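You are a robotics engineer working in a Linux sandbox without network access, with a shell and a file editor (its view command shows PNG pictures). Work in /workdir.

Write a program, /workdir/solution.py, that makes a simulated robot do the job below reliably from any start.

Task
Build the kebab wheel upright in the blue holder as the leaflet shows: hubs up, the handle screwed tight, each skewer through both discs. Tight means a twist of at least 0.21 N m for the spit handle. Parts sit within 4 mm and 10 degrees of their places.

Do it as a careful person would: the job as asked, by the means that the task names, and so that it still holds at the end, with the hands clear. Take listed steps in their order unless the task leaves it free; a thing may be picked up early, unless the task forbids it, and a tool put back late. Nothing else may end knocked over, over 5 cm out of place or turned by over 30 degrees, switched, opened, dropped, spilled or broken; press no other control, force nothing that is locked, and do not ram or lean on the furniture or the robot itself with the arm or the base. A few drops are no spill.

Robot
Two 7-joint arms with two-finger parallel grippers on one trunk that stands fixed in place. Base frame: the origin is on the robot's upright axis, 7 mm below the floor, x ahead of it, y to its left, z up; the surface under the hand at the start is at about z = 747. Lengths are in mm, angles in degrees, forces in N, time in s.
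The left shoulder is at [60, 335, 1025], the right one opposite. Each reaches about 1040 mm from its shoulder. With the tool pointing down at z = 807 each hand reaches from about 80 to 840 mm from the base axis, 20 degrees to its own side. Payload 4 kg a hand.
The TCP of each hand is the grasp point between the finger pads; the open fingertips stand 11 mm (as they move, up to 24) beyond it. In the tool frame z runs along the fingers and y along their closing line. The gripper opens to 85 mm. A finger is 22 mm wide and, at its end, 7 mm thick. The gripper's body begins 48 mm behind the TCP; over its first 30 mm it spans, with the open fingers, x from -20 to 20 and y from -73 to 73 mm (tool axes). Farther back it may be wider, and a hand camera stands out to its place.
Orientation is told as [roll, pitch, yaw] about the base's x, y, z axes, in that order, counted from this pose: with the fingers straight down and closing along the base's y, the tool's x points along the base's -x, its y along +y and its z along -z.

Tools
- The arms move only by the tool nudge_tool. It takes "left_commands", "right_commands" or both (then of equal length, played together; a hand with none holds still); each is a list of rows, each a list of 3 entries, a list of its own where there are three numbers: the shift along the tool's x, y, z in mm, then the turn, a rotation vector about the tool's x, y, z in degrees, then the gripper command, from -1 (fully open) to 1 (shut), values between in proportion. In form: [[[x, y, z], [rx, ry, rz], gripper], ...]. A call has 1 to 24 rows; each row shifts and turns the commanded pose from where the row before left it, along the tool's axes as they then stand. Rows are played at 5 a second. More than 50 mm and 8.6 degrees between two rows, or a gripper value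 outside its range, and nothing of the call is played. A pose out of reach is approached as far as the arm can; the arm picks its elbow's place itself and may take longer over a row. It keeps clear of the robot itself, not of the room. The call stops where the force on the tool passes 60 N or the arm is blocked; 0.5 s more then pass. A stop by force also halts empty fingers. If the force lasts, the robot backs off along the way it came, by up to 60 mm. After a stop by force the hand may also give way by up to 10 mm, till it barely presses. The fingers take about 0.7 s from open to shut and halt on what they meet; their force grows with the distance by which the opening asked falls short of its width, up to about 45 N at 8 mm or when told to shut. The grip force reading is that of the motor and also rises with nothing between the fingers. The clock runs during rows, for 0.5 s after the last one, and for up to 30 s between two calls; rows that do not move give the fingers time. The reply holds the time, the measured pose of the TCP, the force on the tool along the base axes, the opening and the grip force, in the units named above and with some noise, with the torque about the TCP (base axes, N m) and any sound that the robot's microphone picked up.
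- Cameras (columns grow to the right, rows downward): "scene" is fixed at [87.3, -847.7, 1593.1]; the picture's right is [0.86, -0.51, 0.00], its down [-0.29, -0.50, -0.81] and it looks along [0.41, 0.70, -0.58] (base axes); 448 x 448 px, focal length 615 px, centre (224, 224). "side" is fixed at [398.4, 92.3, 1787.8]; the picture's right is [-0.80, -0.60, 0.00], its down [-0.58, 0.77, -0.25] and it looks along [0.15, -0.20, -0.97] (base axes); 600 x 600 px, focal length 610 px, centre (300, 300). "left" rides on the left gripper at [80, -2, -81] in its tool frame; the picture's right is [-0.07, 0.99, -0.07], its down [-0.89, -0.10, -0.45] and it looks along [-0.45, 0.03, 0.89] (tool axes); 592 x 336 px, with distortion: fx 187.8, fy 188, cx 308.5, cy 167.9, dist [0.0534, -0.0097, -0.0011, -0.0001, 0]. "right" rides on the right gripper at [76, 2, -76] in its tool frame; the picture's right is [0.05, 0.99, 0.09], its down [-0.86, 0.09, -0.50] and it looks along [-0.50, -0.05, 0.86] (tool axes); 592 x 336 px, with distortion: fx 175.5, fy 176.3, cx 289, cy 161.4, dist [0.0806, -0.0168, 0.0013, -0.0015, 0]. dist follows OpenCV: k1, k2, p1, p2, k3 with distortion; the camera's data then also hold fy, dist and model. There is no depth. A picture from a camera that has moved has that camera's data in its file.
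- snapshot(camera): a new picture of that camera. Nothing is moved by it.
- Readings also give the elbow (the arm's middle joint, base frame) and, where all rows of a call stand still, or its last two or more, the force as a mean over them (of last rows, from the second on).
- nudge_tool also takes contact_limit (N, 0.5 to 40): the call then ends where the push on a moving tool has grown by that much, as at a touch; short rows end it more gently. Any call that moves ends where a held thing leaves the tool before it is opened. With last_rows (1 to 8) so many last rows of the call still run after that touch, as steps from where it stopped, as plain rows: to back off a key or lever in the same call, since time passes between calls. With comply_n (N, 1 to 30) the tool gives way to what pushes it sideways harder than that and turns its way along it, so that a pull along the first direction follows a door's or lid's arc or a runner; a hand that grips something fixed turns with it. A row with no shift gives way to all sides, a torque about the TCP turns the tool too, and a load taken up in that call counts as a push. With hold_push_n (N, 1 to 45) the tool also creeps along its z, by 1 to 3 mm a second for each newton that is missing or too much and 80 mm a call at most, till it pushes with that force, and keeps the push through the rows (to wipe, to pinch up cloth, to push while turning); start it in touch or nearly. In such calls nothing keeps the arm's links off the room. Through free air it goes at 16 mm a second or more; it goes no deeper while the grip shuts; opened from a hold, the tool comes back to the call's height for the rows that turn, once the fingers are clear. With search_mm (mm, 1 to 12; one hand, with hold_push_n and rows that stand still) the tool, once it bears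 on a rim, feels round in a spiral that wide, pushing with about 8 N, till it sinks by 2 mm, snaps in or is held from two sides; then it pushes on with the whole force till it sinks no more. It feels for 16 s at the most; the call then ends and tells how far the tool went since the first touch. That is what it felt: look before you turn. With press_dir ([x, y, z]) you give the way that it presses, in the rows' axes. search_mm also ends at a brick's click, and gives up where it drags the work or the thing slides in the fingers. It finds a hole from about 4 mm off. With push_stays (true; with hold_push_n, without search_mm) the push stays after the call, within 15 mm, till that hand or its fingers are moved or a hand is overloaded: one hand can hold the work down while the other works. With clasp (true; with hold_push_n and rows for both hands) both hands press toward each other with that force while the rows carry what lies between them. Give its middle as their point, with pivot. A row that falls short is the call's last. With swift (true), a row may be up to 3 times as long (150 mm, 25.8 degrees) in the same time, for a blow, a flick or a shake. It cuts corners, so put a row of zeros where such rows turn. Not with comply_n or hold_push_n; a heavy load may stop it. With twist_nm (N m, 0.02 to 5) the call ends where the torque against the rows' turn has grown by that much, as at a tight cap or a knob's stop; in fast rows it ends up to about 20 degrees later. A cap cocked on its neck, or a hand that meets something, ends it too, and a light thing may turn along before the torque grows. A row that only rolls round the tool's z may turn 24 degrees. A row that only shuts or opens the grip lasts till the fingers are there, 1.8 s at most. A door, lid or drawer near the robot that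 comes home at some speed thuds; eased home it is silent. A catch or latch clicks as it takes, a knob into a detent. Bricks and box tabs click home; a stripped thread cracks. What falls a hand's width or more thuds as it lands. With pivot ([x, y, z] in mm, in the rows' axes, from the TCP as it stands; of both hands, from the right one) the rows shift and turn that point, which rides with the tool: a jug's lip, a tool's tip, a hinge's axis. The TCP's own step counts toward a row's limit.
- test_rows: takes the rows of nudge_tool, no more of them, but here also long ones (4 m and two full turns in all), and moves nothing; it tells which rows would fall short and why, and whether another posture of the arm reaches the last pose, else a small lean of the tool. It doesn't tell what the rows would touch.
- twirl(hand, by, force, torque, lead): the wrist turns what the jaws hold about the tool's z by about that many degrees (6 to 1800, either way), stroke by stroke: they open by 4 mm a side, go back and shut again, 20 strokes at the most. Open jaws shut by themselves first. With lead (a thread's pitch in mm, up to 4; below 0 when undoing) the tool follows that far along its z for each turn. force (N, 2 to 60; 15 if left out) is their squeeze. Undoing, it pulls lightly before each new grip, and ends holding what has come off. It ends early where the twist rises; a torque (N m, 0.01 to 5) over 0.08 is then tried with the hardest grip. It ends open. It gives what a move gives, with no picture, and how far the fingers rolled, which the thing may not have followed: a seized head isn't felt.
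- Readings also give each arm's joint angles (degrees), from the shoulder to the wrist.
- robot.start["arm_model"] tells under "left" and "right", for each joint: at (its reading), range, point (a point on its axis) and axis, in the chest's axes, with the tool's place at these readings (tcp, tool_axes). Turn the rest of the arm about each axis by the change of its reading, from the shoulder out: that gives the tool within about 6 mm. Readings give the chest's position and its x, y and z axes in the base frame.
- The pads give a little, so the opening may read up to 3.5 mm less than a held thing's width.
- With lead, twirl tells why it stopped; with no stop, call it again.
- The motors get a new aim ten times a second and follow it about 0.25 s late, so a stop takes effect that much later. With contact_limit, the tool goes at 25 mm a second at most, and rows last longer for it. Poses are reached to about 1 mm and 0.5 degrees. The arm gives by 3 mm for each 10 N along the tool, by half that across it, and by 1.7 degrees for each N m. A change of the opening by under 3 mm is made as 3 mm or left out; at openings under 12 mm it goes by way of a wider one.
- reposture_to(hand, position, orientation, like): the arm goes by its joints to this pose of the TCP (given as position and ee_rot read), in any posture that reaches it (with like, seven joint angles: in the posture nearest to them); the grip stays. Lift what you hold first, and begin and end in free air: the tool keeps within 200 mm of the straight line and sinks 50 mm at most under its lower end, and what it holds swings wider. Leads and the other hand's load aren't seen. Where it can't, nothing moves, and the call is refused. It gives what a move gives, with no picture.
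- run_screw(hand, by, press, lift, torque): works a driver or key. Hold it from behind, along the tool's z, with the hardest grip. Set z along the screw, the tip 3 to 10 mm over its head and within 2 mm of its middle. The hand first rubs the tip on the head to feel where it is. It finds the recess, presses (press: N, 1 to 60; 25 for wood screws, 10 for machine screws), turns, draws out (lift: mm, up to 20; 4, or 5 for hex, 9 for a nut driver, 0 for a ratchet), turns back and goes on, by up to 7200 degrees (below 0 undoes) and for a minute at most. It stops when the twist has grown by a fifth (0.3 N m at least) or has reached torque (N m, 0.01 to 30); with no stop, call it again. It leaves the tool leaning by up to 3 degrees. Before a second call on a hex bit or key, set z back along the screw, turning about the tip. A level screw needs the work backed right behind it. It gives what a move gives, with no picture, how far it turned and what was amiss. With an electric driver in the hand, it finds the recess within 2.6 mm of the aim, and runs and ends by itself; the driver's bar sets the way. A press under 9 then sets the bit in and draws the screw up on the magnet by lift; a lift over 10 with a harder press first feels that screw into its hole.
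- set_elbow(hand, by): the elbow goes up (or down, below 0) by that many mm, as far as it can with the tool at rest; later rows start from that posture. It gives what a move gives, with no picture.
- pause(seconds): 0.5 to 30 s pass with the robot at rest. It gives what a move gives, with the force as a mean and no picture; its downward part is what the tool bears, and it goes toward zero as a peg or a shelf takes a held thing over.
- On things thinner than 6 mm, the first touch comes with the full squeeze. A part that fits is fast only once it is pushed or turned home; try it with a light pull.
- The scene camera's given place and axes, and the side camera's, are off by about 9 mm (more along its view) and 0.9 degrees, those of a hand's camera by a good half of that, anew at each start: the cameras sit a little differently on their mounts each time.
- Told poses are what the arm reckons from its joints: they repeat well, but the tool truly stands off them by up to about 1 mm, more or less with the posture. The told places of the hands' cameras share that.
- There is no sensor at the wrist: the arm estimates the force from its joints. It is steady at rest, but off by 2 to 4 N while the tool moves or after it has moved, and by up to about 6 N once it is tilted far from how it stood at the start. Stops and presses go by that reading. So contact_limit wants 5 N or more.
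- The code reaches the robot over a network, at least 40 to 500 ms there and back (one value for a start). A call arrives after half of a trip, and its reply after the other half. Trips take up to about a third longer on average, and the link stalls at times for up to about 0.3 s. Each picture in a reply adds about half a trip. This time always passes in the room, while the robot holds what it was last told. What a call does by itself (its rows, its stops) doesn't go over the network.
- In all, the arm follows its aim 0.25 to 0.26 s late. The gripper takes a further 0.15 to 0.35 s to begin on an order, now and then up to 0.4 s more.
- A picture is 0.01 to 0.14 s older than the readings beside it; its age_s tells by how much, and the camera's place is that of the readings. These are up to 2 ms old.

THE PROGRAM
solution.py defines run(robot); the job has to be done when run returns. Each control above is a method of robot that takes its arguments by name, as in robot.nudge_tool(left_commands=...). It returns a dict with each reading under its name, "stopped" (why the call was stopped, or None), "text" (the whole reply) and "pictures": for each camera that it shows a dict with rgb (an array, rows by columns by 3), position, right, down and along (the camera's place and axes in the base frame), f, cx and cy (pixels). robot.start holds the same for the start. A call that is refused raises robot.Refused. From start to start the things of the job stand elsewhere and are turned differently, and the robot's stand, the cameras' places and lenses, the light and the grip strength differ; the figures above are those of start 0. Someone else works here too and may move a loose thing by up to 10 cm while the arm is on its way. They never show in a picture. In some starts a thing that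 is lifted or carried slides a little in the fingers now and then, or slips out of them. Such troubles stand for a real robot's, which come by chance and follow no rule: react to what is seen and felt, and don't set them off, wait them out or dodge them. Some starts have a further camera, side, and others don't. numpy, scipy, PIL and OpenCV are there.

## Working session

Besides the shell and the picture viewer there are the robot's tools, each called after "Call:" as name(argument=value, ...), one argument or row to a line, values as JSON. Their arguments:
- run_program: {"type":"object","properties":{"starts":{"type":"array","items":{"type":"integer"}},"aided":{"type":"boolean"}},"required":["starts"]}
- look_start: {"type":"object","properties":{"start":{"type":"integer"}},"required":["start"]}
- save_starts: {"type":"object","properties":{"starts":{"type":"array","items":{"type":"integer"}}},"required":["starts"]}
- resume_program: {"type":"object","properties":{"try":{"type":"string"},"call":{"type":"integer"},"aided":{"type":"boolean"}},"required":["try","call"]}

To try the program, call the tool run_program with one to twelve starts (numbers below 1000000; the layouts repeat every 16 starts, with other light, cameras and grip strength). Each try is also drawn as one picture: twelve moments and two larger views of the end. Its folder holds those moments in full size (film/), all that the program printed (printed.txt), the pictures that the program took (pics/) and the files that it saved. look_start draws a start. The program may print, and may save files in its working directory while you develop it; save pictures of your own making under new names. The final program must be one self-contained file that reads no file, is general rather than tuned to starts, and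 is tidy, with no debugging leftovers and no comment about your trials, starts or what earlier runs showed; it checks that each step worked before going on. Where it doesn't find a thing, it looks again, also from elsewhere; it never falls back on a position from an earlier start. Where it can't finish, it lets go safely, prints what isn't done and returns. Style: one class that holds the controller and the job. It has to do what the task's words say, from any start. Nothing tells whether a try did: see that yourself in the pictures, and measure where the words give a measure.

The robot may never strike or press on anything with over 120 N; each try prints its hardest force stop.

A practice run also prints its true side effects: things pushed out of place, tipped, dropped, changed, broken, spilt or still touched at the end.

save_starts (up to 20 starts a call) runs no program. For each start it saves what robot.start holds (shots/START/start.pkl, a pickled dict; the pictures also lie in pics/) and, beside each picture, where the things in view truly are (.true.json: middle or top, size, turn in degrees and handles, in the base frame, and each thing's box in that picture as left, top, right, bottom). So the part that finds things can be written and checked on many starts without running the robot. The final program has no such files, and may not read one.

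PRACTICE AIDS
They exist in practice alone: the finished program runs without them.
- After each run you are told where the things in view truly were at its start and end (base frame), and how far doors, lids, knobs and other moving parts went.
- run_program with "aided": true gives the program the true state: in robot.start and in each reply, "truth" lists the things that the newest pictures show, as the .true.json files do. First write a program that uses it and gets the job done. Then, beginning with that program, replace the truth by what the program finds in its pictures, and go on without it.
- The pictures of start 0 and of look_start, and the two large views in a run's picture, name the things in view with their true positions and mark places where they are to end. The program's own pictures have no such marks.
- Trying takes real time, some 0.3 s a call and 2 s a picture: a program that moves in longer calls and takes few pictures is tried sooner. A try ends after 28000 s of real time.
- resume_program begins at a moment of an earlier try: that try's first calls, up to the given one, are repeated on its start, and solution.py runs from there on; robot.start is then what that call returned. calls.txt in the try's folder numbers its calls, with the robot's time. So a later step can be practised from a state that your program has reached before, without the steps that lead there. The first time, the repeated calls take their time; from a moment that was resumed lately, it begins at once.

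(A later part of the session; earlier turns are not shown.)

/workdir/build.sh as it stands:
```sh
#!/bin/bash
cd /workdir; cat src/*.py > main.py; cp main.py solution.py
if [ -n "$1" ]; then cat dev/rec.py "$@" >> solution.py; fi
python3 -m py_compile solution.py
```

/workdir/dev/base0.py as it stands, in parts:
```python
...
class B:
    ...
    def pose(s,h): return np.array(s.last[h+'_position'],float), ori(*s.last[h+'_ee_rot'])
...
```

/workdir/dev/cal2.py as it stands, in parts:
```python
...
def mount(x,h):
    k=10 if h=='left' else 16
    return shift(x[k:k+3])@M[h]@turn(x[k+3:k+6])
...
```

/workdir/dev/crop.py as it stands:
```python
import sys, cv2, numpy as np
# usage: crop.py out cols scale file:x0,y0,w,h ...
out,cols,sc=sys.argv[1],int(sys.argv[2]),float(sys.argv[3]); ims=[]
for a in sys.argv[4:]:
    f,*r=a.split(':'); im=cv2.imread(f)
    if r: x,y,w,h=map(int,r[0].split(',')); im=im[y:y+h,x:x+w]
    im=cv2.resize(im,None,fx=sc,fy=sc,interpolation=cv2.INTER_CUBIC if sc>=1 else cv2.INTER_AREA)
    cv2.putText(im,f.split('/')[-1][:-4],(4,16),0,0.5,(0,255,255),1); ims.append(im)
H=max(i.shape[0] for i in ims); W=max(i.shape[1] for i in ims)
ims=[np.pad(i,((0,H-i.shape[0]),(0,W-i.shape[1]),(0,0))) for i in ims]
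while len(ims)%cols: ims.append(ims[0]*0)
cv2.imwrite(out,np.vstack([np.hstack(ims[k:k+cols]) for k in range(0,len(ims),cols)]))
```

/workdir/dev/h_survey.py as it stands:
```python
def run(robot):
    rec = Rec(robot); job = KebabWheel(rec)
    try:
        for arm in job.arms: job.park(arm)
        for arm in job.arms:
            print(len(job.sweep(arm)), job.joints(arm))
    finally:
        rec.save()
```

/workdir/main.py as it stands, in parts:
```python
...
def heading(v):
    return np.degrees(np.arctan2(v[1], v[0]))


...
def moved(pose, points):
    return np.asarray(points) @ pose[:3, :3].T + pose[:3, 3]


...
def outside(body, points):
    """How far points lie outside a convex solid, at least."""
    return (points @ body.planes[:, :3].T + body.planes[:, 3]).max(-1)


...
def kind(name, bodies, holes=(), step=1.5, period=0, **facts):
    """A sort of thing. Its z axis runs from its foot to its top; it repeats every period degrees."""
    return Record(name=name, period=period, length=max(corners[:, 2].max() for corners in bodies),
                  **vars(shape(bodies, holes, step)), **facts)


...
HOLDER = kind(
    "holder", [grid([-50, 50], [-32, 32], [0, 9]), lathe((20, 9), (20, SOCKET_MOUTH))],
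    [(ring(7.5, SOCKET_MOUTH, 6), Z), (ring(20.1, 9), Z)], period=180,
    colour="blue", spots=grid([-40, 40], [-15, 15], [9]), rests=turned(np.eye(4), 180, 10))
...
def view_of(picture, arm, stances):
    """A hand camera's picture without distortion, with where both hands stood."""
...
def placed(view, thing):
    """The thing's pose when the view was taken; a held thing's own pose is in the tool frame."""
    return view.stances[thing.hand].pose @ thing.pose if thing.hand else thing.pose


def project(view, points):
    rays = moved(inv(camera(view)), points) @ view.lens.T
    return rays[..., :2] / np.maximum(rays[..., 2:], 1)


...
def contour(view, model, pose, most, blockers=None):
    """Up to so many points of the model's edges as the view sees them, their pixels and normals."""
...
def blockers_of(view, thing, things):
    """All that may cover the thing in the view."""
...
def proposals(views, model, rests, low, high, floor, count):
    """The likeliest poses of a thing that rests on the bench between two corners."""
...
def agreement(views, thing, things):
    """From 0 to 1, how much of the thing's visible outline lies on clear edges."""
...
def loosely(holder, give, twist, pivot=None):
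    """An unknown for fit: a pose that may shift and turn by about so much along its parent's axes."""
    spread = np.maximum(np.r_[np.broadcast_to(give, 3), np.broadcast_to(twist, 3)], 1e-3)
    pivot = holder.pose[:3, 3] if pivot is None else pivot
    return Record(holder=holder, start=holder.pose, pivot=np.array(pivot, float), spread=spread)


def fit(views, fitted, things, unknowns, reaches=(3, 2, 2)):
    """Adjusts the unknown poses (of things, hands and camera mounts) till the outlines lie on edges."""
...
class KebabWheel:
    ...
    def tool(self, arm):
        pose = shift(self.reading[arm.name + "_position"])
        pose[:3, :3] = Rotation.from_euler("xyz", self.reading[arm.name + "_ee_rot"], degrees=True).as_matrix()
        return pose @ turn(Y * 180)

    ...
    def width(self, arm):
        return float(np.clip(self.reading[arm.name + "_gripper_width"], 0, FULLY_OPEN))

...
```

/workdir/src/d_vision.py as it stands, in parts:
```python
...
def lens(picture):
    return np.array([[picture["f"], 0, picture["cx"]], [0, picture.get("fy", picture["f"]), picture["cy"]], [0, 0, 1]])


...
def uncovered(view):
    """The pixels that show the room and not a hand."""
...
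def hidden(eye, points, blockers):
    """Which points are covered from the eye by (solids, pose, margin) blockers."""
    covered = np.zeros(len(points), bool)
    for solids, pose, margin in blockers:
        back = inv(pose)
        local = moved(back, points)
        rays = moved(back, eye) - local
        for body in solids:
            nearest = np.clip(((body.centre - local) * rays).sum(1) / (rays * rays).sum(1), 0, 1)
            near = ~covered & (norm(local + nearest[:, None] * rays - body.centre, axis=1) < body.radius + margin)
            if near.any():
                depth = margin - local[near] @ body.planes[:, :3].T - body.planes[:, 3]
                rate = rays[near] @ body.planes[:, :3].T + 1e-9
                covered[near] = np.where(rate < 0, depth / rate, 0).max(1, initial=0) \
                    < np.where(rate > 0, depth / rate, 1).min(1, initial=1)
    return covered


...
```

Call:
run_program(
  starts=[0,1,2,3,4,5,6,7,8,9,10,11],
  aided=true,
)

```text
start 0: the program ran to its end; ended at 51 s after 22 calls; force stops 0; side effects: none; picture: runs/005_start0/film.png
truly, at the start (base frame, mm): spit rod middle [707.0, -84.0, 772.0], turned -1.0 degrees; skewer disc middle [414.0, 43.0, 757.0], turned 84.0 degrees; skewer disc middle [618.0, 257.0, 757.0], turned -114.0 degrees; spacer sleeve middle [714.0, 87.0, 805.0], turned -91.0 degrees; kebab skewer middle [527.0, -125.0, 838.0], turned -91.0 degrees; kebab skewer middle [577.0, -126.0, 838.0], turned -91.0 degrees; kebab skewer middle [528.0, -170.0, 838.0], turned -91.0 degrees; kebab skewer middle [578.0, -171.0, 838.0], turned -91.0 degrees; kebab skewer middle [527.0, -218.0, 838.0], turned -91.0 degrees; kebab skewer middle [577.0, -218.0, 838.0], turned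 -91.0 degrees; spit handle middle [766.0, 14.0, 761.0], turned -58.0 degrees; gas valve middle [483.0, -364.0, 779.0], turned -38.0 degrees; gas valve middle [615.0, -348.0, 779.0], turned -100.0 degrees; gas valve middle [471.0, -430.0, 779.0], turned -58.0 degrees
truly, at the end (base frame, mm): spit rod middle [707.0, -84.0, 772.0], turned -1.0 degrees; skewer disc middle [414.0, 43.0, 757.0], turned 84.0 degrees; skewer disc middle [618.0, 257.0, 757.0], turned -114.0 degrees; spacer sleeve middle [714.0, 87.0, 805.0], turned -91.0 degrees; kebab skewer middle [527.0, -125.0, 838.0], turned -91.0 degrees; kebab skewer middle [577.0, -126.0, 838.0], turned -91.0 degrees; kebab skewer middle [528.0, -170.0, 838.0], turned -91.0 degrees; kebab skewer middle [578.0, -171.0, 838.0], turned -91.0 degrees; kebab skewer middle [527.0, -218.0, 838.0], turned -91.0 degrees; kebab skewer middle [577.0, -218.0, 838.0], turned -91.0 degrees; spit handle middle [766.0, 14.0, 761.0], turned -58.0 degrees; gas valve middle [483.0, -364.0, 779.0], turned -38.0 degrees; gas valve middle [471.0, -430.0, 779.0], turned -58.0 degrees; gas valve middle [615.0, -348.0, 779.0], turned -100.0 degrees; gas valve middle [562.0, -468.0, 779.0], turned -60.0 degrees; igniter cell middle [710.0, -358.0, 776.0], turned -91.0 degrees
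4 [ -7.5   5.1 -15.   96.5   0.9  78.4 137.3]
4 [ -8.6   5.1 -16.3  97.1   1.3  77.8 137.2]
real s 48 cpu 1

start 1: the program ran to its end; ended at 53 s after 22 calls; force stops 0; side effects: none; picture: runs/005_start1/film.png
truly, at the start (base frame, mm): spit rod middle [676.0, 0.0, 765.0], turned 0.0 degrees; skewer disc middle [424.0, 251.0, 750.0], turned -144.0 degrees; skewer disc middle [571.0, 256.0, 750.0], turned 65.0 degrees; spacer sleeve middle [680.0, 171.0, 799.0], turned -90.0 degrees; kebab skewer middle [497.0, -44.0, 832.0], turned -90.0 degrees; kebab skewer middle [547.0, -44.0, 832.0], turned -90.0 degrees; kebab skewer middle [497.0, -89.0, 832.0], turned -90.0 degrees; kebab skewer middle [547.0, -89.0, 832.0], turned -90.0 degrees; kebab skewer middle [498.0, -136.0, 832.0], turned -90.0 degrees; kebab skewer middle [548.0, -136.0, 832.0], turned -90.0 degrees; spit handle middle [465.0, 126.0, 755.0], turned 73.0 degrees; gas valve middle [510.0, -259.0, 773.0], turned -88.0 degrees; gas valve middle [531.0, -322.0, 773.0], turned -121.0 degrees; gas valve middle [505.0, -399.0, 773.0], turned -127.0 degrees
truly, at the end (base frame, mm): spit rod middle [676.0, 0.0, 765.0], turned 0.0 degrees; skewer disc middle [424.0, 251.0, 750.0], turned -144.0 degrees; skewer disc middle [571.0, 256.0, 750.0], turned 65.0 degrees; spacer sleeve middle [680.0, 171.0, 799.0], turned -90.0 degrees; kebab skewer middle [497.0, -44.0, 832.0], turned -90.0 degrees; kebab skewer middle [547.0, -44.0, 832.0], turned -90.0 degrees; kebab skewer middle [497.0, -89.0, 832.0], turned -90.0 degrees; kebab skewer middle [547.0, -89.0, 832.0], turned -90.0 degrees; kebab skewer middle [498.0, -136.0, 832.0], turned -90.0 degrees; kebab skewer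 middle [548.0, -136.0, 832.0], turned -90.0 degrees; spit handle middle [465.0, 126.0, 755.0], turned 73.0 degrees; gas valve middle [510.0, -259.0, 773.0], turned -88.0 degrees; gas valve middle [531.0, -322.0, 773.0], turned -121.0 degrees; gas valve middle [505.0, -399.0, 773.0], turned -127.0 degrees; gas valve middle [575.0, -387.0, 773.0], turned -75.0 degrees; igniter module middle [662.0, -370.0, 778.0], turned -49.0 degrees
4 [-52.9  16.6 -76.2  95.3  16.5  81.  119.6]
4 [-12.2   5.5 -20.8  96.1   2.2  78.9 136.3]
real s 47 cpu 1

start 2: the program ran to its end; ended at 52 s after 22 calls; force stops 0; side effects: none; picture: runs/005_start2/film.png
truly, at the start (base frame, mm): spit rod middle [814.0, -134.0, 768.0], turned -4.0 degrees; skewer disc middle [554.0, 80.0, 753.0], turned -164.0 degrees; skewer disc middle [687.0, 265.0, 753.0], turned -51.0 degrees; spacer sleeve middle [830.0, 36.0, 801.0], turned -94.0 degrees; kebab skewer middle [633.0, -166.0, 834.0], turned -93.0 degrees; kebab skewer middle [683.0, -169.0, 834.0], turned -93.0 degrees; kebab skewer middle [631.0, -211.0, 834.0], turned -93.0 degrees; kebab skewer middle [680.0, -214.0, 834.0], turned -93.0 degrees; kebab skewer middle [628.0, -258.0, 834.0], turned -93.0 degrees; kebab skewer middle [678.0, -261.0, 834.0], turned -94.0 degrees; spit handle middle [586.0, -105.0, 757.0], turned 166.0 degrees; gas valve middle [626.0, -394.0, 775.0], turned -65.0 degrees
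truly, at the end (base frame, mm): spit rod middle [814.0, -134.0, 768.0], turned -4.0 degrees; skewer disc middle [554.0, 80.0, 753.0], turned -164.0 degrees; skewer disc middle [687.0, 265.0, 753.0], turned -51.0 degrees; spacer sleeve middle [830.0, 36.0, 801.0], turned -94.0 degrees; kebab skewer middle [633.0, -166.0, 834.0], turned -93.0 degrees; kebab skewer middle [683.0, -169.0, 834.0], turned -93.0 degrees; kebab skewer middle [631.0, -211.0, 834.0], turned -93.0 degrees; kebab skewer middle [680.0, -214.0, 834.0], turned -93.0 degrees; kebab skewer middle [628.0, -258.0, 834.0], turned -93.0 degrees; kebab skewer middle [678.0, -261.0, 834.0], turned -94.0 degrees; spit handle middle [586.0, -105.0, 757.0], turned 166.0 degrees; gas valve middle [626.0, -394.0, 775.0], turned -65.0 degrees; gas valve middle [621.0, -516.0, 775.0], turned -102.0 degrees
4 [-10.7   5.5 -19.3  95.8   1.8  79.2 135.9]
4 [-14.4   5.8 -23.4  96.2   2.5  78.5 135.5]
real s 51 cpu 1

start 3: the program ran to its end; ended at 57 s after 22 calls; force stops 0; side effects: none; picture: runs/005_start3/film.png
truly, at the start (base frame, mm): spit rod middle [706.0, -78.0, 760.0], turned 0.0 degrees; skewer disc middle [337.0, 136.0, 745.0], turned 156.0 degrees; skewer disc middle [698.0, 233.0, 745.0], turned -97.0 degrees; spacer sleeve middle [711.0, 93.0, 794.0], turned -90.0 degrees; kebab skewer middle [527.0, -121.0, 827.0], turned -90.0 degrees; kebab skewer middle [577.0, -121.0, 827.0], turned -90.0 degrees; kebab skewer middle [527.0, -166.0, 827.0], turned -90.0 degrees; kebab skewer middle [577.0, -166.0, 827.0], turned -90.0 degrees; kebab skewer middle [528.0, -213.0, 827.0], turned -90.0 degrees; kebab skewer middle [578.0, -213.0, 827.0], turned -90.0 degrees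; spit handle middle [647.0, -280.0, 750.0], turned 75.0 degrees; gas valve middle [462.0, -356.0, 768.0], turned -125.0 degrees; gas valve middle [641.0, -359.0, 768.0], turned -115.0 degrees; gas valve middle [599.0, -450.0, 768.0], turned -92.0 degrees; gas valve middle [490.0, -477.0, 768.0], turned -45.0 degrees; igniter cell middle [711.0, -352.0, 765.0], turned -90.0 degrees
truly, at the end (base frame, mm): spit rod middle [706.0, -78.0, 760.0], turned 0.0 degrees; skewer disc middle [337.0, 136.0, 745.0], turned 156.0 degrees; skewer disc middle [698.0, 233.0, 745.0], turned -97.0 degrees; spacer sleeve middle [711.0, 93.0, 794.0], turned -90.0 degrees; kebab skewer middle [527.0, -121.0, 827.0], turned -90.0 degrees; kebab skewer middle [577.0, -121.0, 827.0], turned -90.0 degrees; kebab skewer middle [527.0, -166.0, 827.0], turned -90.0 degrees; kebab skewer middle [577.0, -166.0, 827.0], turned -90.0 degrees; kebab skewer middle [528.0, -213.0, 827.0], turned -90.0 degrees; kebab skewer middle [578.0, -213.0, 827.0], turned -90.0 degrees; spit handle middle [647.0, -280.0, 750.0], turned 75.0 degrees; gas valve middle [462.0, -356.0, 768.0], turned -125.0 degrees; gas valve middle [490.0, -477.0, 768.0], turned -45.0 degrees; gas valve middle [641.0, -359.0, 768.0], turned -115.0 degrees; gas valve middle [599.0, -450.0, 768.0], turned -92.0 degrees; igniter cell middle [711.0, -352.0, 765.0], turned -90.0 degrees
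4 [ -7.9   5.7 -15.6  95.6   1.4  79.3 137.5]
4 [-23.2   6.6 -33.2  95.8   3.7  78.8 134.3]
real s 48 cpu 1

start 4: the program ran to its end; ended at 50 s after 22 calls; force stops 0; side effects: none; picture: runs/005_start4/film.png
truly, at the start (base frame, mm): spit rod middle [695.0, -135.0, 768.0], turned -1.0 degrees; skewer disc middle [382.0, 42.0, 753.0], turned -160.0 degrees; skewer disc middle [604.0, 189.0, 753.0], turned 32.0 degrees; spacer sleeve middle [704.0, 36.0, 801.0], turned -91.0 degrees; kebab skewer middle [515.0, -174.0, 834.0], turned -91.0 degrees; kebab skewer middle [565.0, -175.0, 834.0], turned -91.0 degrees; kebab skewer middle [515.0, -219.0, 834.0], turned -91.0 degrees; kebab skewer middle [565.0, -220.0, 834.0], turned -91.0 degrees; kebab skewer middle [514.0, -266.0, 834.0], turned -91.0 degrees; kebab skewer middle [564.0, -267.0, 834.0], turned -91.0 degrees; spit handle middle [557.0, 69.0, 757.0], turned -71.0 degrees; gas valve middle [466.0, -442.0, 775.0], turned -104.0 degrees; gas valve middle [580.0, -400.0, 775.0], turned -93.0 degrees
truly, at the end (base frame, mm): spit rod middle [695.0, -135.0, 768.0], turned -1.0 degrees; skewer disc middle [382.0, 42.0, 753.0], turned -160.0 degrees; skewer disc middle [604.0, 189.0, 753.0], turned 32.0 degrees; spacer sleeve middle [704.0, 36.0, 801.0], turned -91.0 degrees; kebab skewer middle [515.0, -174.0, 834.0], turned -91.0 degrees; kebab skewer middle [565.0, -175.0, 834.0], turned -91.0 degrees; kebab skewer middle [515.0, -219.0, 834.0], turned -91.0 degrees; kebab skewer middle [565.0, -220.0, 834.0], turned -91.0 degrees; kebab skewer middle [514.0, -266.0, 834.0], turned -91.0 degrees; kebab skewer middle [564.0, -267.0, 834.0], turned -91.0 degrees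; spit handle middle [557.0, 69.0, 757.0], turned -71.0 degrees; gas valve middle [466.0, -442.0, 775.0], turned -104.0 degrees; gas valve middle [580.0, -400.0, 775.0], turned -93.0 degrees; gas valve middle [493.0, -522.0, 775.0], turned -92.0 degrees; gas valve middle [620.0, -518.0, 775.0], turned -140.0 degrees; igniter cell middle [694.0, -409.0, 772.0], turned -91.0 degrees
4 [-11.1   5.2 -19.2  96.6   1.6  78.3 136.7]
4 [-41.7  10.  -55.9  95.2   8.   79.4 129.7]
real s 45 cpu 1

start 5: the program ran to its end; ended at 50 s after 22 calls; force stops 0; side effects: none; picture: runs/005_start5/film.png
truly, at the start (base frame, mm): spit rod middle [764.0, -60.0, 762.0], turned -3.0 degrees; skewer disc middle [494.0, 138.0, 747.0], turned 164.0 degrees; skewer disc middle [783.0, 244.0, 747.0], turned 168.0 degrees; spacer sleeve middle [777.0, 111.0, 796.0], turned -93.0 degrees; kebab skewer middle [583.0, -94.0, 829.0], turned -93.0 degrees; kebab skewer middle [633.0, -96.0, 829.0], turned -93.0 degrees; kebab skewer middle [581.0, -139.0, 829.0], turned -93.0 degrees; kebab skewer middle [631.0, -141.0, 829.0], turned -93.0 degrees; kebab skewer middle [579.0, -186.0, 829.0], turned -93.0 degrees; kebab skewer middle [629.0, -188.0, 829.0], turned -93.0 degrees; spit handle middle [670.0, -23.0, 752.0], turned 157.0 degrees; gas valve middle [514.0, -330.0, 770.0], turned -111.0 degrees; gas valve middle [644.0, -309.0, 770.0], turned -121.0 degrees; gas valve middle [535.0, -461.0, 770.0], turned -103.0 degrees; gas valve middle [646.0, -423.0, 770.0], turned -71.0 degrees; igniter cell middle [756.0, -334.0, 767.0], turned -93.0 degrees
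truly, at the end (base frame, mm): spit rod middle [764.0, -60.0, 762.0], turned -3.0 degrees; skewer disc middle [494.0, 138.0, 747.0], turned 164.0 degrees; skewer disc middle [783.0, 244.0, 747.0], turned 168.0 degrees; spacer sleeve middle [777.0, 111.0, 796.0], turned -93.0 degrees; kebab skewer middle [583.0, -94.0, 829.0], turned -93.0 degrees; kebab skewer middle [633.0, -96.0, 829.0], turned -93.0 degrees; kebab skewer middle [581.0, -139.0, 829.0], turned -93.0 degrees; kebab skewer middle [631.0, -141.0, 829.0], turned -93.0 degrees; kebab skewer middle [579.0, -186.0, 829.0], turned -93.0 degrees; kebab skewer middle [629.0, -188.0, 829.0], turned -93.0 degrees; spit handle middle [670.0, -23.0, 752.0], turned 157.0 degrees; gas valve middle [514.0, -330.0, 770.0], turned -111.0 degrees; gas valve middle [535.0, -461.0, 770.0], turned -103.0 degrees; gas valve middle [644.0, -309.0, 770.0], turned -121.0 degrees; gas valve middle [646.0, -423.0, 770.0], turned -71.0 degrees
4 [-12.6   5.5 -20.9  96.1   1.8  78.5 136.4]
4 [-42.1  10.2 -57.5  95.2   9.   79.5 128.4]
real s 41 cpu 1

start 6: the program ran to its end; ended at 62 s after 24 calls; force stops 0; side effects: none; picture: runs/005_start6/film.png
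truly, at the start (base frame, mm): spit rod middle [692.0, -202.0, 771.0], turned -4.0 degrees; skewer disc middle [436.0, -131.0, 756.0], turned 75.0 degrees; skewer disc middle [503.0, 129.0, 756.0], turned -138.0 degrees; spacer sleeve middle [709.0, -32.0, 804.0], turned -94.0 degrees; kebab skewer middle [510.0, -232.0, 837.0], turned -94.0 degrees; kebab skewer middle [560.0, -236.0, 837.0], turned -94.0 degrees; kebab skewer middle [508.0, -277.0, 837.0], turned -94.0 degrees; kebab skewer middle [557.0, -281.0, 837.0], turned -94.0 degrees; kebab skewer middle [504.0, -324.0, 837.0], turned -94.0 degrees; kebab skewer middle [554.0, -328.0, 837.0], turned -94.0 degrees; spit handle middle [602.0, -161.0, 760.0], turned -99.0 degrees; gas valve middle [457.0, -472.0, 778.0], turned -113.0 degrees; gas valve middle [582.0, -459.0, 778.0], turned -85.0 degrees; gas valve middle [543.0, -541.0, 778.0], turned -100.0 degrees; igniter cell middle [678.0, -475.0, 776.0], turned -94.0 degrees; gas valve middle [589.0, -589.0, 778.0], turned -93.0 degrees
truly, at the end (base frame, mm): spit rod middle [692.0, -202.0, 771.0], turned -4.0 degrees; skewer disc middle [436.0, -131.0, 756.0], turned 75.0 degrees; skewer disc middle [503.0, 129.0, 756.0], turned -138.0 degrees; spacer sleeve middle [709.0, -32.0, 804.0], turned -94.0 degrees; kebab skewer middle [510.0, -232.0, 837.0], turned -94.0 degrees; kebab skewer middle [560.0, -236.0, 837.0], turned -94.0 degrees; kebab skewer middle [508.0, -277.0, 837.0], turned -94.0 degrees; kebab skewer middle [557.0, -281.0, 837.0], turned -94.0 degrees; kebab skewer middle [504.0, -324.0, 837.0], turned -94.0 degrees; kebab skewer middle [554.0, -328.0, 837.0], turned -94.0 degrees; spit handle middle [602.0, -161.0, 760.0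], turned -99.0 degrees; gas valve middle [457.0, -472.0, 778.0], turned -113.0 degrees; gas valve middle [582.0, -459.0, 778.0], turned -85.0 degrees; gas valve middle [543.0, -541.0, 778.0], turned -100.0 degrees; igniter cell middle [678.0, -475.0, 776.0], turned -94.0 degrees
4 [ 19.9   4.3  14.9  97.   -1.2  78.8 140.2]
4 [ 21.6   4.5  16.5  96.8  -1.3  79.  140.2]
real s 54 cpu 1

start 7: the program ran to its end; ended at 55 s after 22 calls; force stops 0; side effects: none; picture: runs/005_start7/film.png
truly, at the start (base frame, mm): spit rod middle [739.0, -39.0, 768.0], turned 4.0 degrees; skewer disc middle [501.0, 184.0, 753.0], turned -124.0 degrees; skewer disc middle [711.0, 283.0, 753.0], turned 69.0 degrees; spacer sleeve middle [732.0, 132.0, 801.0], turned -86.0 degrees; kebab skewer middle [563.0, -94.0, 834.0], turned -86.0 degrees; kebab skewer middle [613.0, -90.0, 834.0], turned -86.0 degrees; kebab skewer middle [567.0, -139.0, 834.0], turned -86.0 degrees; kebab skewer middle [617.0, -135.0, 834.0], turned -86.0 degrees; kebab skewer middle [570.0, -186.0, 834.0], turned -86.0 degrees; kebab skewer middle [620.0, -182.0, 834.0], turned -86.0 degrees; spit handle middle [641.0, 144.0, 757.0], turned -32.0 degrees; gas valve middle [562.0, -375.0, 775.0], turned -87.0 degrees; gas valve middle [656.0, -295.0, 775.0], turned -93.0 degrees; gas valve middle [605.0, -430.0, 775.0], turned -132.0 degrees
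truly, at the end (base frame, mm): spit rod middle [739.0, -39.0, 768.0], turned 4.0 degrees; skewer disc middle [501.0, 184.0, 753.0], turned -124.0 degrees; skewer disc middle [711.0, 283.0, 753.0], turned 69.0 degrees; spacer sleeve middle [732.0, 132.0, 801.0], turned -86.0 degrees; kebab skewer middle [563.0, -94.0, 834.0], turned -86.0 degrees; kebab skewer middle [613.0, -90.0, 834.0], turned -86.0 degrees; kebab skewer middle [567.0, -139.0, 834.0], turned -86.0 degrees; kebab skewer middle [617.0, -135.0, 834.0], turned -86.0 degrees; kebab skewer middle [570.0, -186.0, 834.0], turned -86.0 degrees; kebab skewer middle [620.0, -182.0, 834.0], turned -86.0 degrees; spit handle middle [641.0, 144.0, 757.0], turned -32.0 degrees; gas valve middle [562.0, -375.0, 775.0], turned -87.0 degrees; gas valve middle [605.0, -430.0, 775.0], turned -132.0 degrees; gas valve middle [656.0, -295.0, 775.0], turned -93.0 degrees; gas valve middle [700.0, -386.0, 775.0], turned -73.0 degrees
4 [-13.4   5.8 -22.5  95.8   2.5  78.9 135.2]
4 [-13.2   5.7 -22.   96.4   2.2  78.3 135.8]
real s 46 cpu 1

start 8: the program ran to its end; ended at 49 s after 22 calls; force stops 0; side effects: none; picture: runs/005_start8/film.png
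truly, at the start (base frame, mm): spit rod middle [697.0, -23.0, 771.0], turned 0.0 degrees; skewer disc middle [393.0, 64.0, 756.0], turned 22.0 degrees; skewer disc middle [471.0, 268.0, 756.0], turned 179.0 degrees; spacer sleeve middle [703.0, 148.0, 805.0], turned -90.0 degrees; kebab skewer middle [517.0, -65.0, 838.0], turned -90.0 degrees; kebab skewer middle [567.0, -65.0, 838.0], turned -90.0 degrees; kebab skewer middle [518.0, -110.0, 838.0], turned -90.0 degrees; kebab skewer middle [568.0, -110.0, 838.0], turned -90.0 degrees; kebab skewer middle [517.0, -157.0, 838.0], turned -90.0 degrees; kebab skewer middle [567.0, -157.0, 838.0], turned -90.0 degrees; spit handle middle [623.0, 46.0, 761.0], turned -59.0 degrees; gas valve middle [480.0, -283.0, 779.0], turned -120.0 degrees; gas valve middle [565.0, -326.0, 779.0], turned -101.0 degrees; gas valve middle [482.0, -411.0, 779.0], turned -96.0 degrees; gas valve middle [568.0, -417.0, 779.0], turned -109.0 degrees; igniter cell middle [700.0, -297.0, 776.0], turned -90.0 degrees
truly, at the end (base frame, mm): spit rod middle [697.0, -23.0, 771.0], turned 0.0 degrees; skewer disc middle [393.0, 64.0, 756.0], turned 22.0 degrees; skewer disc middle [471.0, 268.0, 756.0], turned 179.0 degrees; spacer sleeve middle [703.0, 148.0, 805.0], turned -90.0 degrees; kebab skewer middle [517.0, -65.0, 838.0], turned -90.0 degrees; kebab skewer middle [567.0, -65.0, 838.0], turned -90.0 degrees; kebab skewer middle [518.0, -110.0, 838.0], turned -90.0 degrees; kebab skewer middle [568.0, -110.0, 838.0], turned -90.0 degrees; kebab skewer middle [517.0, -157.0, 838.0], turned -90.0 degrees; kebab skewer middle [567.0, -157.0, 838.0], turned -90.0 degrees; spit handle middle [623.0, 46.0, 761.0], turned -59.0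 degrees; gas valve middle [480.0, -283.0, 779.0], turned -120.0 degrees; gas valve middle [482.0, -411.0, 779.0], turned -96.0 degrees; gas valve middle [565.0, -326.0, 779.0], turned -101.0 degrees; gas valve middle [568.0, -417.0, 779.0], turned -109.0 degrees; igniter module middle [688.0, -352.0, 784.0], turned -96.0 degrees
4 [-11.9   5.7 -20.7  95.7   2.4  79.  135.8]
4 [-27.9   7.4 -38.4  95.2   4.3  79.4 133.8]
real s 47 cpu 1

start 9: the program ran to its end; ended at 51 s after 22 calls; force stops 0; side effects: none; picture: runs/005_start9/film.png
truly, at the start (base frame, mm): spit rod middle [727.0, -175.0, 771.0], turned -6.0 degrees; skewer disc middle [446.0, 104.0, 756.0], turned 80.0 degrees; skewer disc middle [786.0, 216.0, 756.0], turned -134.0 degrees; spacer sleeve middle [749.0, -5.0, 804.0], turned -96.0 degrees; kebab skewer middle [544.0, -200.0, 837.0], turned -96.0 degrees; kebab skewer middle [594.0, -205.0, 837.0], turned -96.0 degrees; kebab skewer middle [540.0, -245.0, 837.0], turned -96.0 degrees; kebab skewer middle [590.0, -250.0, 837.0], turned -96.0 degrees; kebab skewer middle [536.0, -292.0, 837.0], turned -96.0 degrees; kebab skewer middle [586.0, -297.0, 837.0], turned -96.0 degrees; spit handle middle [668.0, -177.0, 760.0], turned -141.0 degrees; gas valve middle [478.0, -421.0, 778.0], turned -140.0 degrees; gas valve middle [510.0, -487.0, 778.0], turned -102.0 degrees; gas valve middle [643.0, -455.0, 778.0], turned -88.0 degrees; gas valve middle [591.0, -499.0, 778.0], turned -131.0 degrees; igniter cell middle [705.0, -448.0, 775.0], turned -96.0 degrees
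truly, at the end (base frame, mm): spit rod middle [727.0, -175.0, 771.0], turned -6.0 degrees; skewer disc middle [446.0, 104.0, 756.0], turned 80.0 degrees; skewer disc middle [786.0, 216.0, 756.0], turned -134.0 degrees; spacer sleeve middle [749.0, -5.0, 804.0], turned -96.0 degrees; kebab skewer middle [544.0, -200.0, 837.0], turned -96.0 degrees; kebab skewer middle [594.0, -205.0, 837.0], turned -96.0 degrees; kebab skewer middle [540.0, -245.0, 837.0], turned -96.0 degrees; kebab skewer middle [590.0, -250.0, 837.0], turned -96.0 degrees; kebab skewer middle [536.0, -292.0, 837.0], turned -96.0 degrees; kebab skewer middle [586.0, -297.0, 837.0], turned -96.0 degrees; spit handle middle [668.0, -177.0, 760.0], turned -141.0 degrees; gas valve middle [478.0, -421.0, 778.0], turned -140.0 degrees; gas valve middle [510.0, -487.0, 778.0], turned -102.0 degrees; gas valve middle [591.0, -499.0, 778.0], turned -131.0 degrees; gas valve middle [643.0, -455.0, 778.0], turned -88.0 degrees
4 [  2.    4.7  -5.1  96.8   0.5  78.3 137.4]
4 [-23.9   6.8 -34.3  95.7   3.8  78.7 134.1]
real s 43 cpu 1

start 10: the program ran to its end; ended at 53 s after 22 calls; force stops 0; side effects: none; picture: runs/005_start10/film.png
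truly, at the start (base frame, mm): spit rod middle [784.0, 1.0, 773.0], turned 4.0 degrees; skewer disc middle [647.0, 296.0, 758.0], turned 127.0 degrees; skewer disc middle [514.0, 96.0, 758.0], turned 95.0 degrees; spacer sleeve middle [776.0, 172.0, 806.0], turned -86.0 degrees; kebab skewer middle [608.0, -56.0, 839.0], turned -86.0 degrees; kebab skewer middle [658.0, -52.0, 839.0], turned -86.0 degrees; kebab skewer middle [612.0, -101.0, 839.0], turned -86.0 degrees; kebab skewer middle [662.0, -97.0, 839.0], turned -86.0 degrees; kebab skewer middle [616.0, -148.0, 839.0], turned -86.0 degrees; kebab skewer middle [666.0, -144.0, 839.0], turned -86.0 degrees; spit handle middle [741.0, -185.0, 762.0], turned 46.0 degrees; gas valve middle [620.0, -341.0, 780.0], turned -107.0 degrees; gas valve middle [615.0, -390.0, 780.0], turned -64.0 degrees; gas valve middle [686.0, -262.0, 780.0], turned -130.0 degrees; gas valve middle [723.0, -395.0, 780.0], turned -90.0 degrees
truly, at the end (base frame, mm): spit rod middle [784.0, 1.0, 773.0], turned 4.0 degrees; skewer disc middle [647.0, 296.0, 758.0], turned 127.0 degrees; skewer disc middle [514.0, 96.0, 758.0], turned 95.0 degrees; spacer sleeve middle [776.0, 172.0, 806.0], turned -86.0 degrees; kebab skewer middle [608.0, -56.0, 839.0], turned -86.0 degrees; kebab skewer middle [658.0, -52.0, 839.0], turned -86.0 degrees; kebab skewer middle [612.0, -101.0, 839.0], turned -86.0 degrees; kebab skewer middle [662.0, -97.0, 839.0], turned -86.0 degrees; kebab skewer middle [616.0, -148.0, 839.0], turned -86.0 degrees; kebab skewer middle [666.0, -144.0, 839.0], turned -86.0 degrees; spit handle middle [741.0, -185.0, 762.0], turned 46.0 degrees; gas valve middle [620.0, -341.0, 780.0], turned -107.0 degrees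; gas valve middle [615.0, -390.0, 780.0], turned -64.0 degrees; gas valve middle [686.0, -262.0, 780.0], turned -130.0 degrees; gas valve middle [723.0, -395.0, 780.0], turned -90.0 degrees
4 [ -7.4   5.4 -15.4  96.7   1.5  78.2 136.9]
4 [-46.8  12.9 -65.2  94.8  11.8  80.4 125.1]
real s 45 cpu 1

start 11: the program ran to its end; ended at 61 s after 24 calls; force stops 0; side effects: none; picture: runs/005_start11/film.png
truly, at the start (base frame, mm): spit rod middle [754.0, -24.0, 761.0], turned 5.0 degrees; skewer disc middle [521.0, 178.0, 746.0], turned -21.0 degrees; skewer disc middle [599.0, 362.0, 746.0], turned 9.0 degrees; spacer sleeve middle [744.0, 146.0, 795.0], turned -85.0 degrees; kebab skewer middle [579.0, -83.0, 828.0], turned -85.0 degrees; kebab skewer middle [628.0, -78.0, 828.0], turned -85.0 degrees; kebab skewer middle [583.0, -128.0, 828.0], turned -85.0 degrees; kebab skewer middle [633.0, -123.0, 828.0], turned -85.0 degrees; kebab skewer middle [587.0, -175.0, 828.0], turned -85.0 degrees; kebab skewer middle [637.0, -170.0, 828.0], turned -85.0 degrees; spit handle middle [488.0, -21.0, 751.0], turned 172.0 degrees; gas valve middle [552.0, -363.0, 769.0], turned -85.0 degrees
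truly, at the end (base frame, mm): spit rod middle [754.0, -24.0, 761.0], turned 5.0 degrees; skewer disc middle [521.0, 178.0, 746.0], turned -21.0 degrees; skewer disc middle [599.0, 362.0, 746.0], turned 9.0 degrees; spacer sleeve middle [744.0, 146.0, 795.0], turned -85.0 degrees; kebab skewer middle [579.0, -83.0, 828.0], turned -85.0 degrees; kebab skewer middle [628.0, -78.0, 828.0], turned -85.0 degrees; kebab skewer middle [583.0, -128.0, 828.0], turned -85.0 degrees; kebab skewer middle [633.0, -123.0, 828.0], turned -85.0 degrees; kebab skewer middle [587.0, -175.0, 828.0], turned -85.0 degrees; kebab skewer middle [637.0, -170.0, 828.0], turned -85.0 degrees; spit handle middle [488.0, -21.0, 751.0], turned 172.0 degrees; gas valve middle [552.0, -363.0, 769.0], turned -85.0 degrees; gas valve middle [652.0, -424.0, 769.0], turned -107.0 degrees; gas valve middle [681.0, -367.0, 769.0], turned -97.0 degrees; gas valve middle [707.0, -305.0, 769.0], turned -76.0 degrees
4 [-35.7   8.3 -48.6  95.6   6.6  78.9 131. ]
4 [-12.6   5.7 -21.5  96.    2.2  78.7 135.5]
real s 59 cpu 1
```

```bash
cd /workdir && ls -la --time-style=full-iso runs/005_start{0,5,11}/log.pkl && python3 dev/crop.py view/a.png 3 1 $(ls runs/005_start9/pics/0*_{left,right}.png | grep -v 000_)
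```

```text
-rw-r--r-- 1 agent agent 7700186 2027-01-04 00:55:58.929169904 +0000 runs/005_start0/log.pkl
-rw-r--r-- 1 agent agent 7701450 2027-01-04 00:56:10.517170327 +0000 runs/005_start11/log.pkl
-rw-r--r-- 1 agent agent 7700188 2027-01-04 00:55:26.885168732 +0000 runs/005_start5/log.pkl
```

View /workdir/view/a.png

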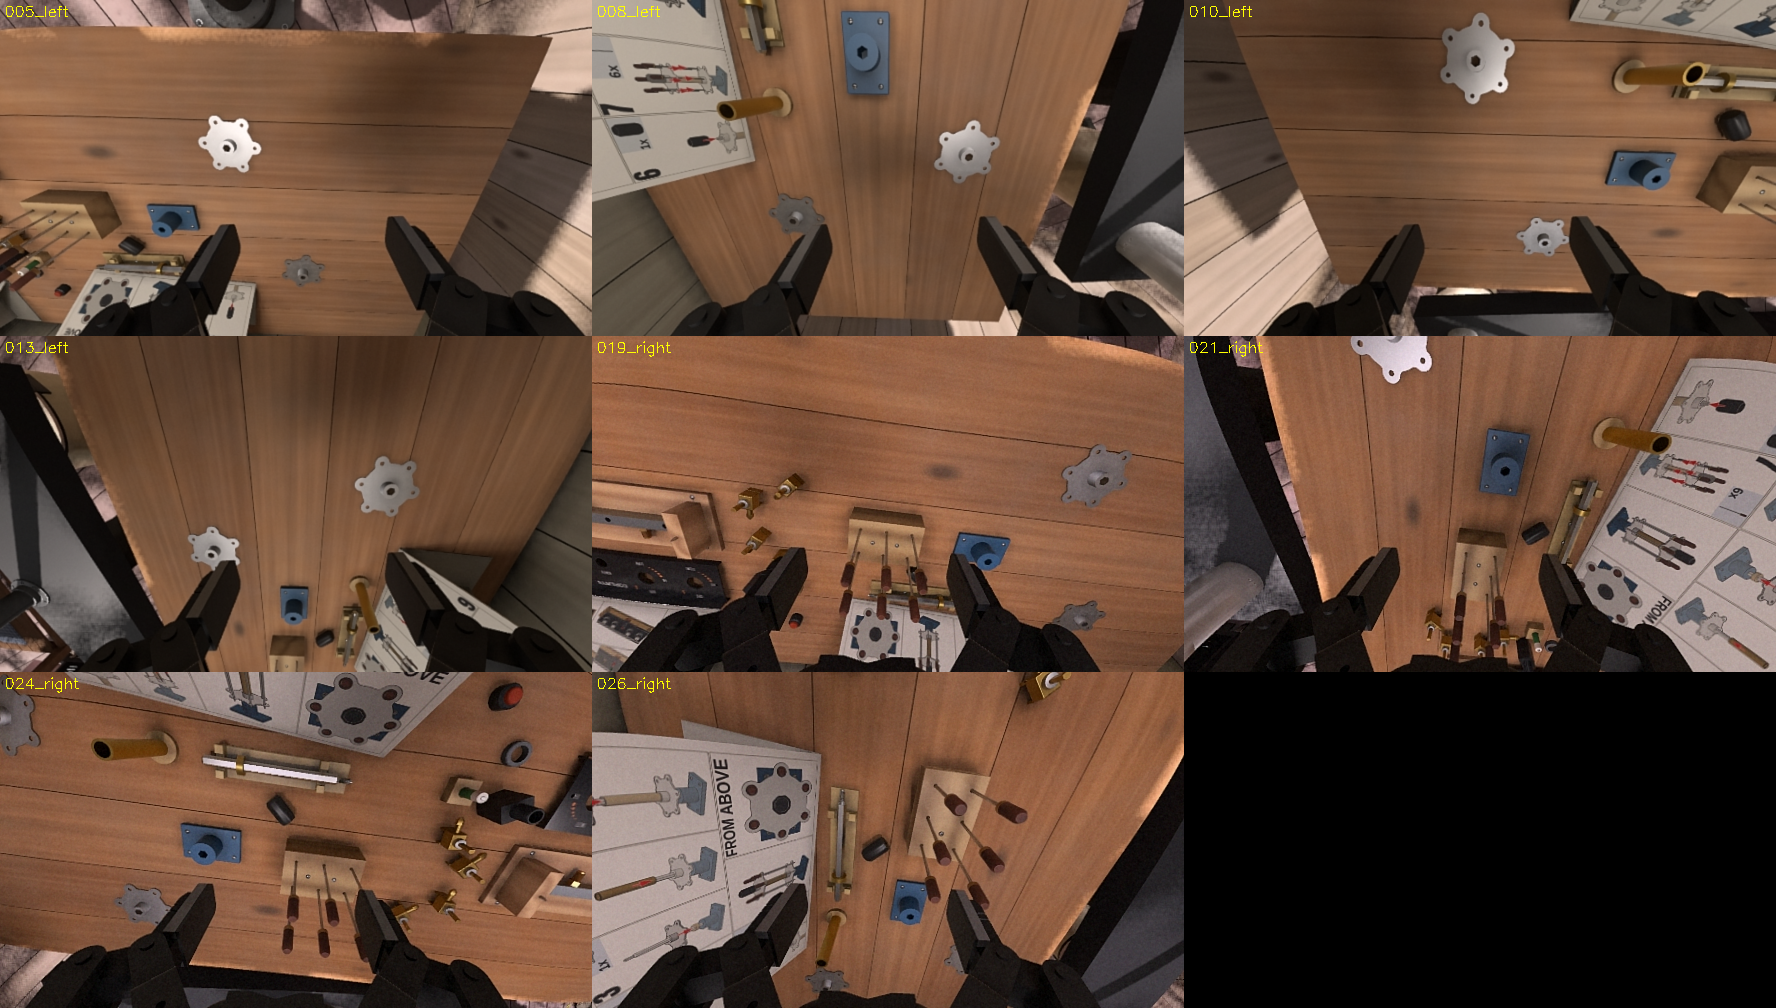

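```bash
cd /workdir && cat > dev/off.py <<'E'
"""offline access to logged runs"""
import pickle, sys, time, glob
sys.path.insert(0,'/workdir')
from main import *
import main
np.set_printoptions(suppress=True,precision=2,linewidth=200)
def load(path):
    log=pickle.load(open(f'/workdir/runs/{path}/log.pkl','rb'))
    job=KebabWheel(Record(start=log['start'])); views=[]; last=None
    for s in log['shots']:
        if s['cam'] not in ('left','right'): continue
        job.reading=s['reading']
        if last is None or last['t']!=s['reading']['t']:
            st={a.name:Record(pose=job.tool(a),opening=round(job.width(a)),hand=None) for a in job.arms}
        last=s['reading']
        v=view_of(s['pic'],job.arms[s['cam']=='right'],st); v.n=s['n']; v.truth=s['truth']; views.append(v)
    return log,job,views
def truths(log):
    out=[]
    for tr in [log['start'].get('truth')]+[s['truth'] for s in log['shots'][:8]]:
        for t in tr or []:
            if not any(t['name']==o['name'] and norm(np.subtract(t['centre'],o['centre']))<5 for o in out): out.append(t)
    return out
def centre(t): return moved(t.pose,Z*t.kind.length/2)
def draw(v,items,things=(),sc=3,size=(150,130),gam=0.8,at=None,dots=True):
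    pts=np.vstack([contour(v,t.kind,placed(v,t),400,blockers_of(v,t,things))[1] for t in items]+[np.zeros((0,2))])
    c=(pts.min(0)+pts.max(0))/2 if len(pts) else np.array([296,168])
    if at is not None: c=project(v,at)
    if size is None: size=(592,336);c=np.array(size)/2
    o=c-np.array(size)/2
    im=cv2.warpAffine(v.rgb[...,::-1],np.array([[sc,0,-o[0]*sc],[0,sc,-o[1]*sc]]),(int(size[0]*sc),int(size[1]*sc)),flags=cv2.INTER_CUBIC)
    im=(255*(im/255.)**gam).astype(np.uint8)
    for p in (pts-o)*sc if dots else []: cv2.circle(im,(round(p[0]),round(p[1])),0,(0,255,0),-1)
    cv2.putText(im,f'{getattr(v,"n","")}{v.hand[0]}',(3,12),0,0.4,(0,255,255))
    return im
def sheet(ims,cols,f='/workdir/view/a.png'):
    ims=list(ims)
    while len(ims)%cols: ims.append(ims[0]*0)
    cv2.imwrite(f,np.vstack([np.hstack(ims[k:k+cols]) for k in range(0,len(ims),cols)]))
E
cat > dev/t1.py <<'E'
exec(open('/workdir/dev/off.py').read())
for k in range(12):
    log,job,views=load(f'005_start{k}');t=time.time();T=truths(log)
    bench=np.mean([x['foot_top_z'][0] for x in T if x['name']in('skewer disc','spit handle','gas valve')])
    P=proposals(views,HOLDER,HOLDER.rests,(330,-360),(870,360),742,3);t1=time.time()-t
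    h=Record(kind=HOLDER,pose=P[0],hand=None)
    un=lambda:[loosely(h,10,[0,0,5])]+[loosely(a.mount,3,0.4) for a in job.arms]
    m0=[a.mount.pose for a in job.arms];U=un()
    fit(views,[h],[h],U,(6,6,4,3,2,2))
    print(k,P[0][:3,3],h.pose[:3,3],round(heading(h.pose[:,0]),1),bench,round(agreement(views,h,[h]),2),[(a.mount.pose[:3,3]-m[:3,3]).round(1) for a,m in zip(job.arms,m0)],round(t1,1),round(time.time()-t,1))
E
python3 dev/t1.py
```

```text
0 [575.  15. 742.] [575.  15. 742.] 80.0 747.0 0.0 [array([0., 0., 0.]), array([0., 0., 0.])] 2.5 2.6
1 [535. 105. 742.] [535. 105. 742.] 90.0 741.0 0.0 [array([0., 0., 0.]), array([0., 0., 0.])] 2.4 2.5
2 [680. -20. 742.] [680. -20. 742.] 90.0 743.0 0.0 [array([0., 0., 0.]), array([0., 0., 0.])] 2.5 2.6
3 [575.  30. 742.] [575.  30. 742.] 90.0 736.0 0.0 [array([0., 0., 0.]), array([0., 0., 0.])] 2.5 2.6
4 [555. -20. 742.] [555. -20. 742.] 90.0 743.0 0.0 [array([0., 0., 0.]), array([0., 0., 0.])] 2.5 2.6
5 [640.  50. 742.] [640.  50. 742.] 80.0 738.0 0.0 [array([0., 0., 0.]), array([0., 0., 0.])] 2.4 2.4
6 [560. -80. 742.] [560. -80. 742.] 80.0 746.0 0.0 [array([0., 0., 0.]), array([0., 0., 0.])] 2.3 2.4
7 [590.  55. 742.] [590.  55. 742.] 90.0 743.0 0.0 [array([0., 0., 0.]), array([0., 0., 0.])] 2.3 2.4
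8 [555.  85. 742.] [555.  85. 742.] 90.0 747.0 0.0 [array([0., 0., 0.]), array([0., 0., 0.])] 2.3 2.4
9 [600. -55. 742.] [600. -55. 742.] 80.0 746.0 0.0 [array([0., 0., 0.]), array([0., 0., 0.])] 2.2 2.3
10 [635.  95. 742.] [635.  95. 742.] 90.0 748.0 0.0 [array([0., 0., 0.]), array([0., 0., 0.])] 2.1 2.2
11 [605.  70. 742.] [605.  70. 742.] 100.0 737.0 0.0 [array([0., 0., 0.]), array([0., 0., 0.])] 2.2 2.3
```

```bash
cd /workdir && python3 - <<'E'
s=open('src/d_vision.py').read()
s=s.replace("""        rays = moved(back, eye) - local
        for body in solids:
""","""        origin = moved(back, eye)
        rays = origin - local
        for body in solids:
""").replace("            if near.any():\n                depth","            if near.any() and outside(body, origin) > 12:\n                depth")
open('src/d_vision.py','w').write(s)
E
./build.sh dev/h_survey.py; python3 dev/t1.py; python3 - <<'E'
exec(open('/workdir/dev/off.py').read())
ims=[]
for k in (0,3,9):
    log,job,views=load(f'005_start{k}')
    print([(a.mount.pose[:3,3],a.mount.pose[:3,2],a.lens[0,0].round()) for a in job.arms])
    for v in views[1],views[5]:
        im=v.rgb[...,::-1].copy();im=(255*(im/255.)**0.6).astype(np.uint8);u=uncovered(v).astype(np.uint8)
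        im[u!=cv2.erode(u,np.ones((3,3)))]=(0,255,0);ims.append(im)
sheet(ims,2)
E
```

```text
0 [575.  15. 742.] [569.05  23.5  746.28] 89.5 747.0 0.62 [array([-4. , -5.5,  2.5]), array([-2.1,  4.6, -2.3])] 2.2 2.4
1 [535. 105. 742.] [534.84 105.6  745.68] 90.0 741.0 0.61 [array([-4.3,  2. ,  0.5]), array([-3.8,  6. , -0.2])] 2.0 2.2
2 [680. -20. 742.] [681.45 -19.04 748.87] 86.6 743.0 0.68 [array([-7.6, -2.1,  0.8]), array([-1.7,  3.1, -0.1])] 2.0 2.2
3 [575.  30. 742.] [567.91  28.35 734.43] 90.0 736.0 0.6 [array([-1.1, -3.1, -0.5]), array([-2.9,  2.6, -0.3])] 2.0 2.2
4 [555. -20. 742.] [555.98 -24.42 755.75] 88.8 743.0 0.55 [array([-3.8,  0.5, -1.6]), array([-1.1,  0.7,  2.7])] 2.1 2.3
5 [640.  50. 742.] [632.28  52.31 753.64] 87.5 738.0 0.44 [array([-6.1, -6.7,  1.7]), array([-4.4, -1. , -0.6])] 2.2 2.4
6 [560. -80. 742.] [558.66 -86.53 747.84] 86.0 746.0 0.49 [array([0.2, 4.3, 0.7]), array([-0.9,  5.2, -0.2])] 2.2 2.4
7 [590.  55. 742.] [591.67  57.33 744.51] 93.7 743.0 0.62 [array([-4.7,  2.5,  3.2]), array([ 1.3,  2. , -3. ])] 2.1 2.2
8 [555.  85. 742.] [557.13  83.87 753.7 ] 89.5 747.0 0.56 [array([-1.6, -0.8,  0.4]), array([-9.1, -2.2,  0.6])] 2.0 2.2
9 [600. -55. 742.] [598.14 -55.91 740.13] 84.6 746.0 0.67 [array([3.2, 1.8, 2.9]), array([ 2.7,  2.9, -3.4])] 2.1 2.3
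10 [635.  95. 742.] [635.79  95.64 748.27] 94.2 748.0 0.64 [array([-3. , -3. , -3.6]), array([-5.7,  2.2,  4.6])] 2.0 2.2
11 [605.  70. 742.] [605.73  71.1  744.8 ] 95.4 737.0 0.6 [array([ 2.9, -2. , -2.4]), array([-4.2,  4.7,  2.5])] 2.0 2.2
[(array([ 79.36,  -2.1 , -81.04]), array([-0.45,  0.03,  0.89]), np.float64(188.0)), (array([ 77.1,   1.1, -75.7]), array([-0.5 , -0.05,  0.86]), np.float64(176.0))]
[(array([ 80.29,   4.14, -74.7 ]), array([-0.49,  0.01,  0.87]), np.float64(187.0)), (array([ 78.6,  -5.7, -76.9]), array([-0.41,  0.  ,  0.91]), np.float64(200.0))]
[(array([ 74. ,   1.3, -74.9]), array([-0.43, -0.04,  0.9 ]), np.float64(196.0)), (array([ 82.79,   2.65, -81.  ]), array([-0.45,  0.  ,  0.89]), np.float64(212.0))]
```

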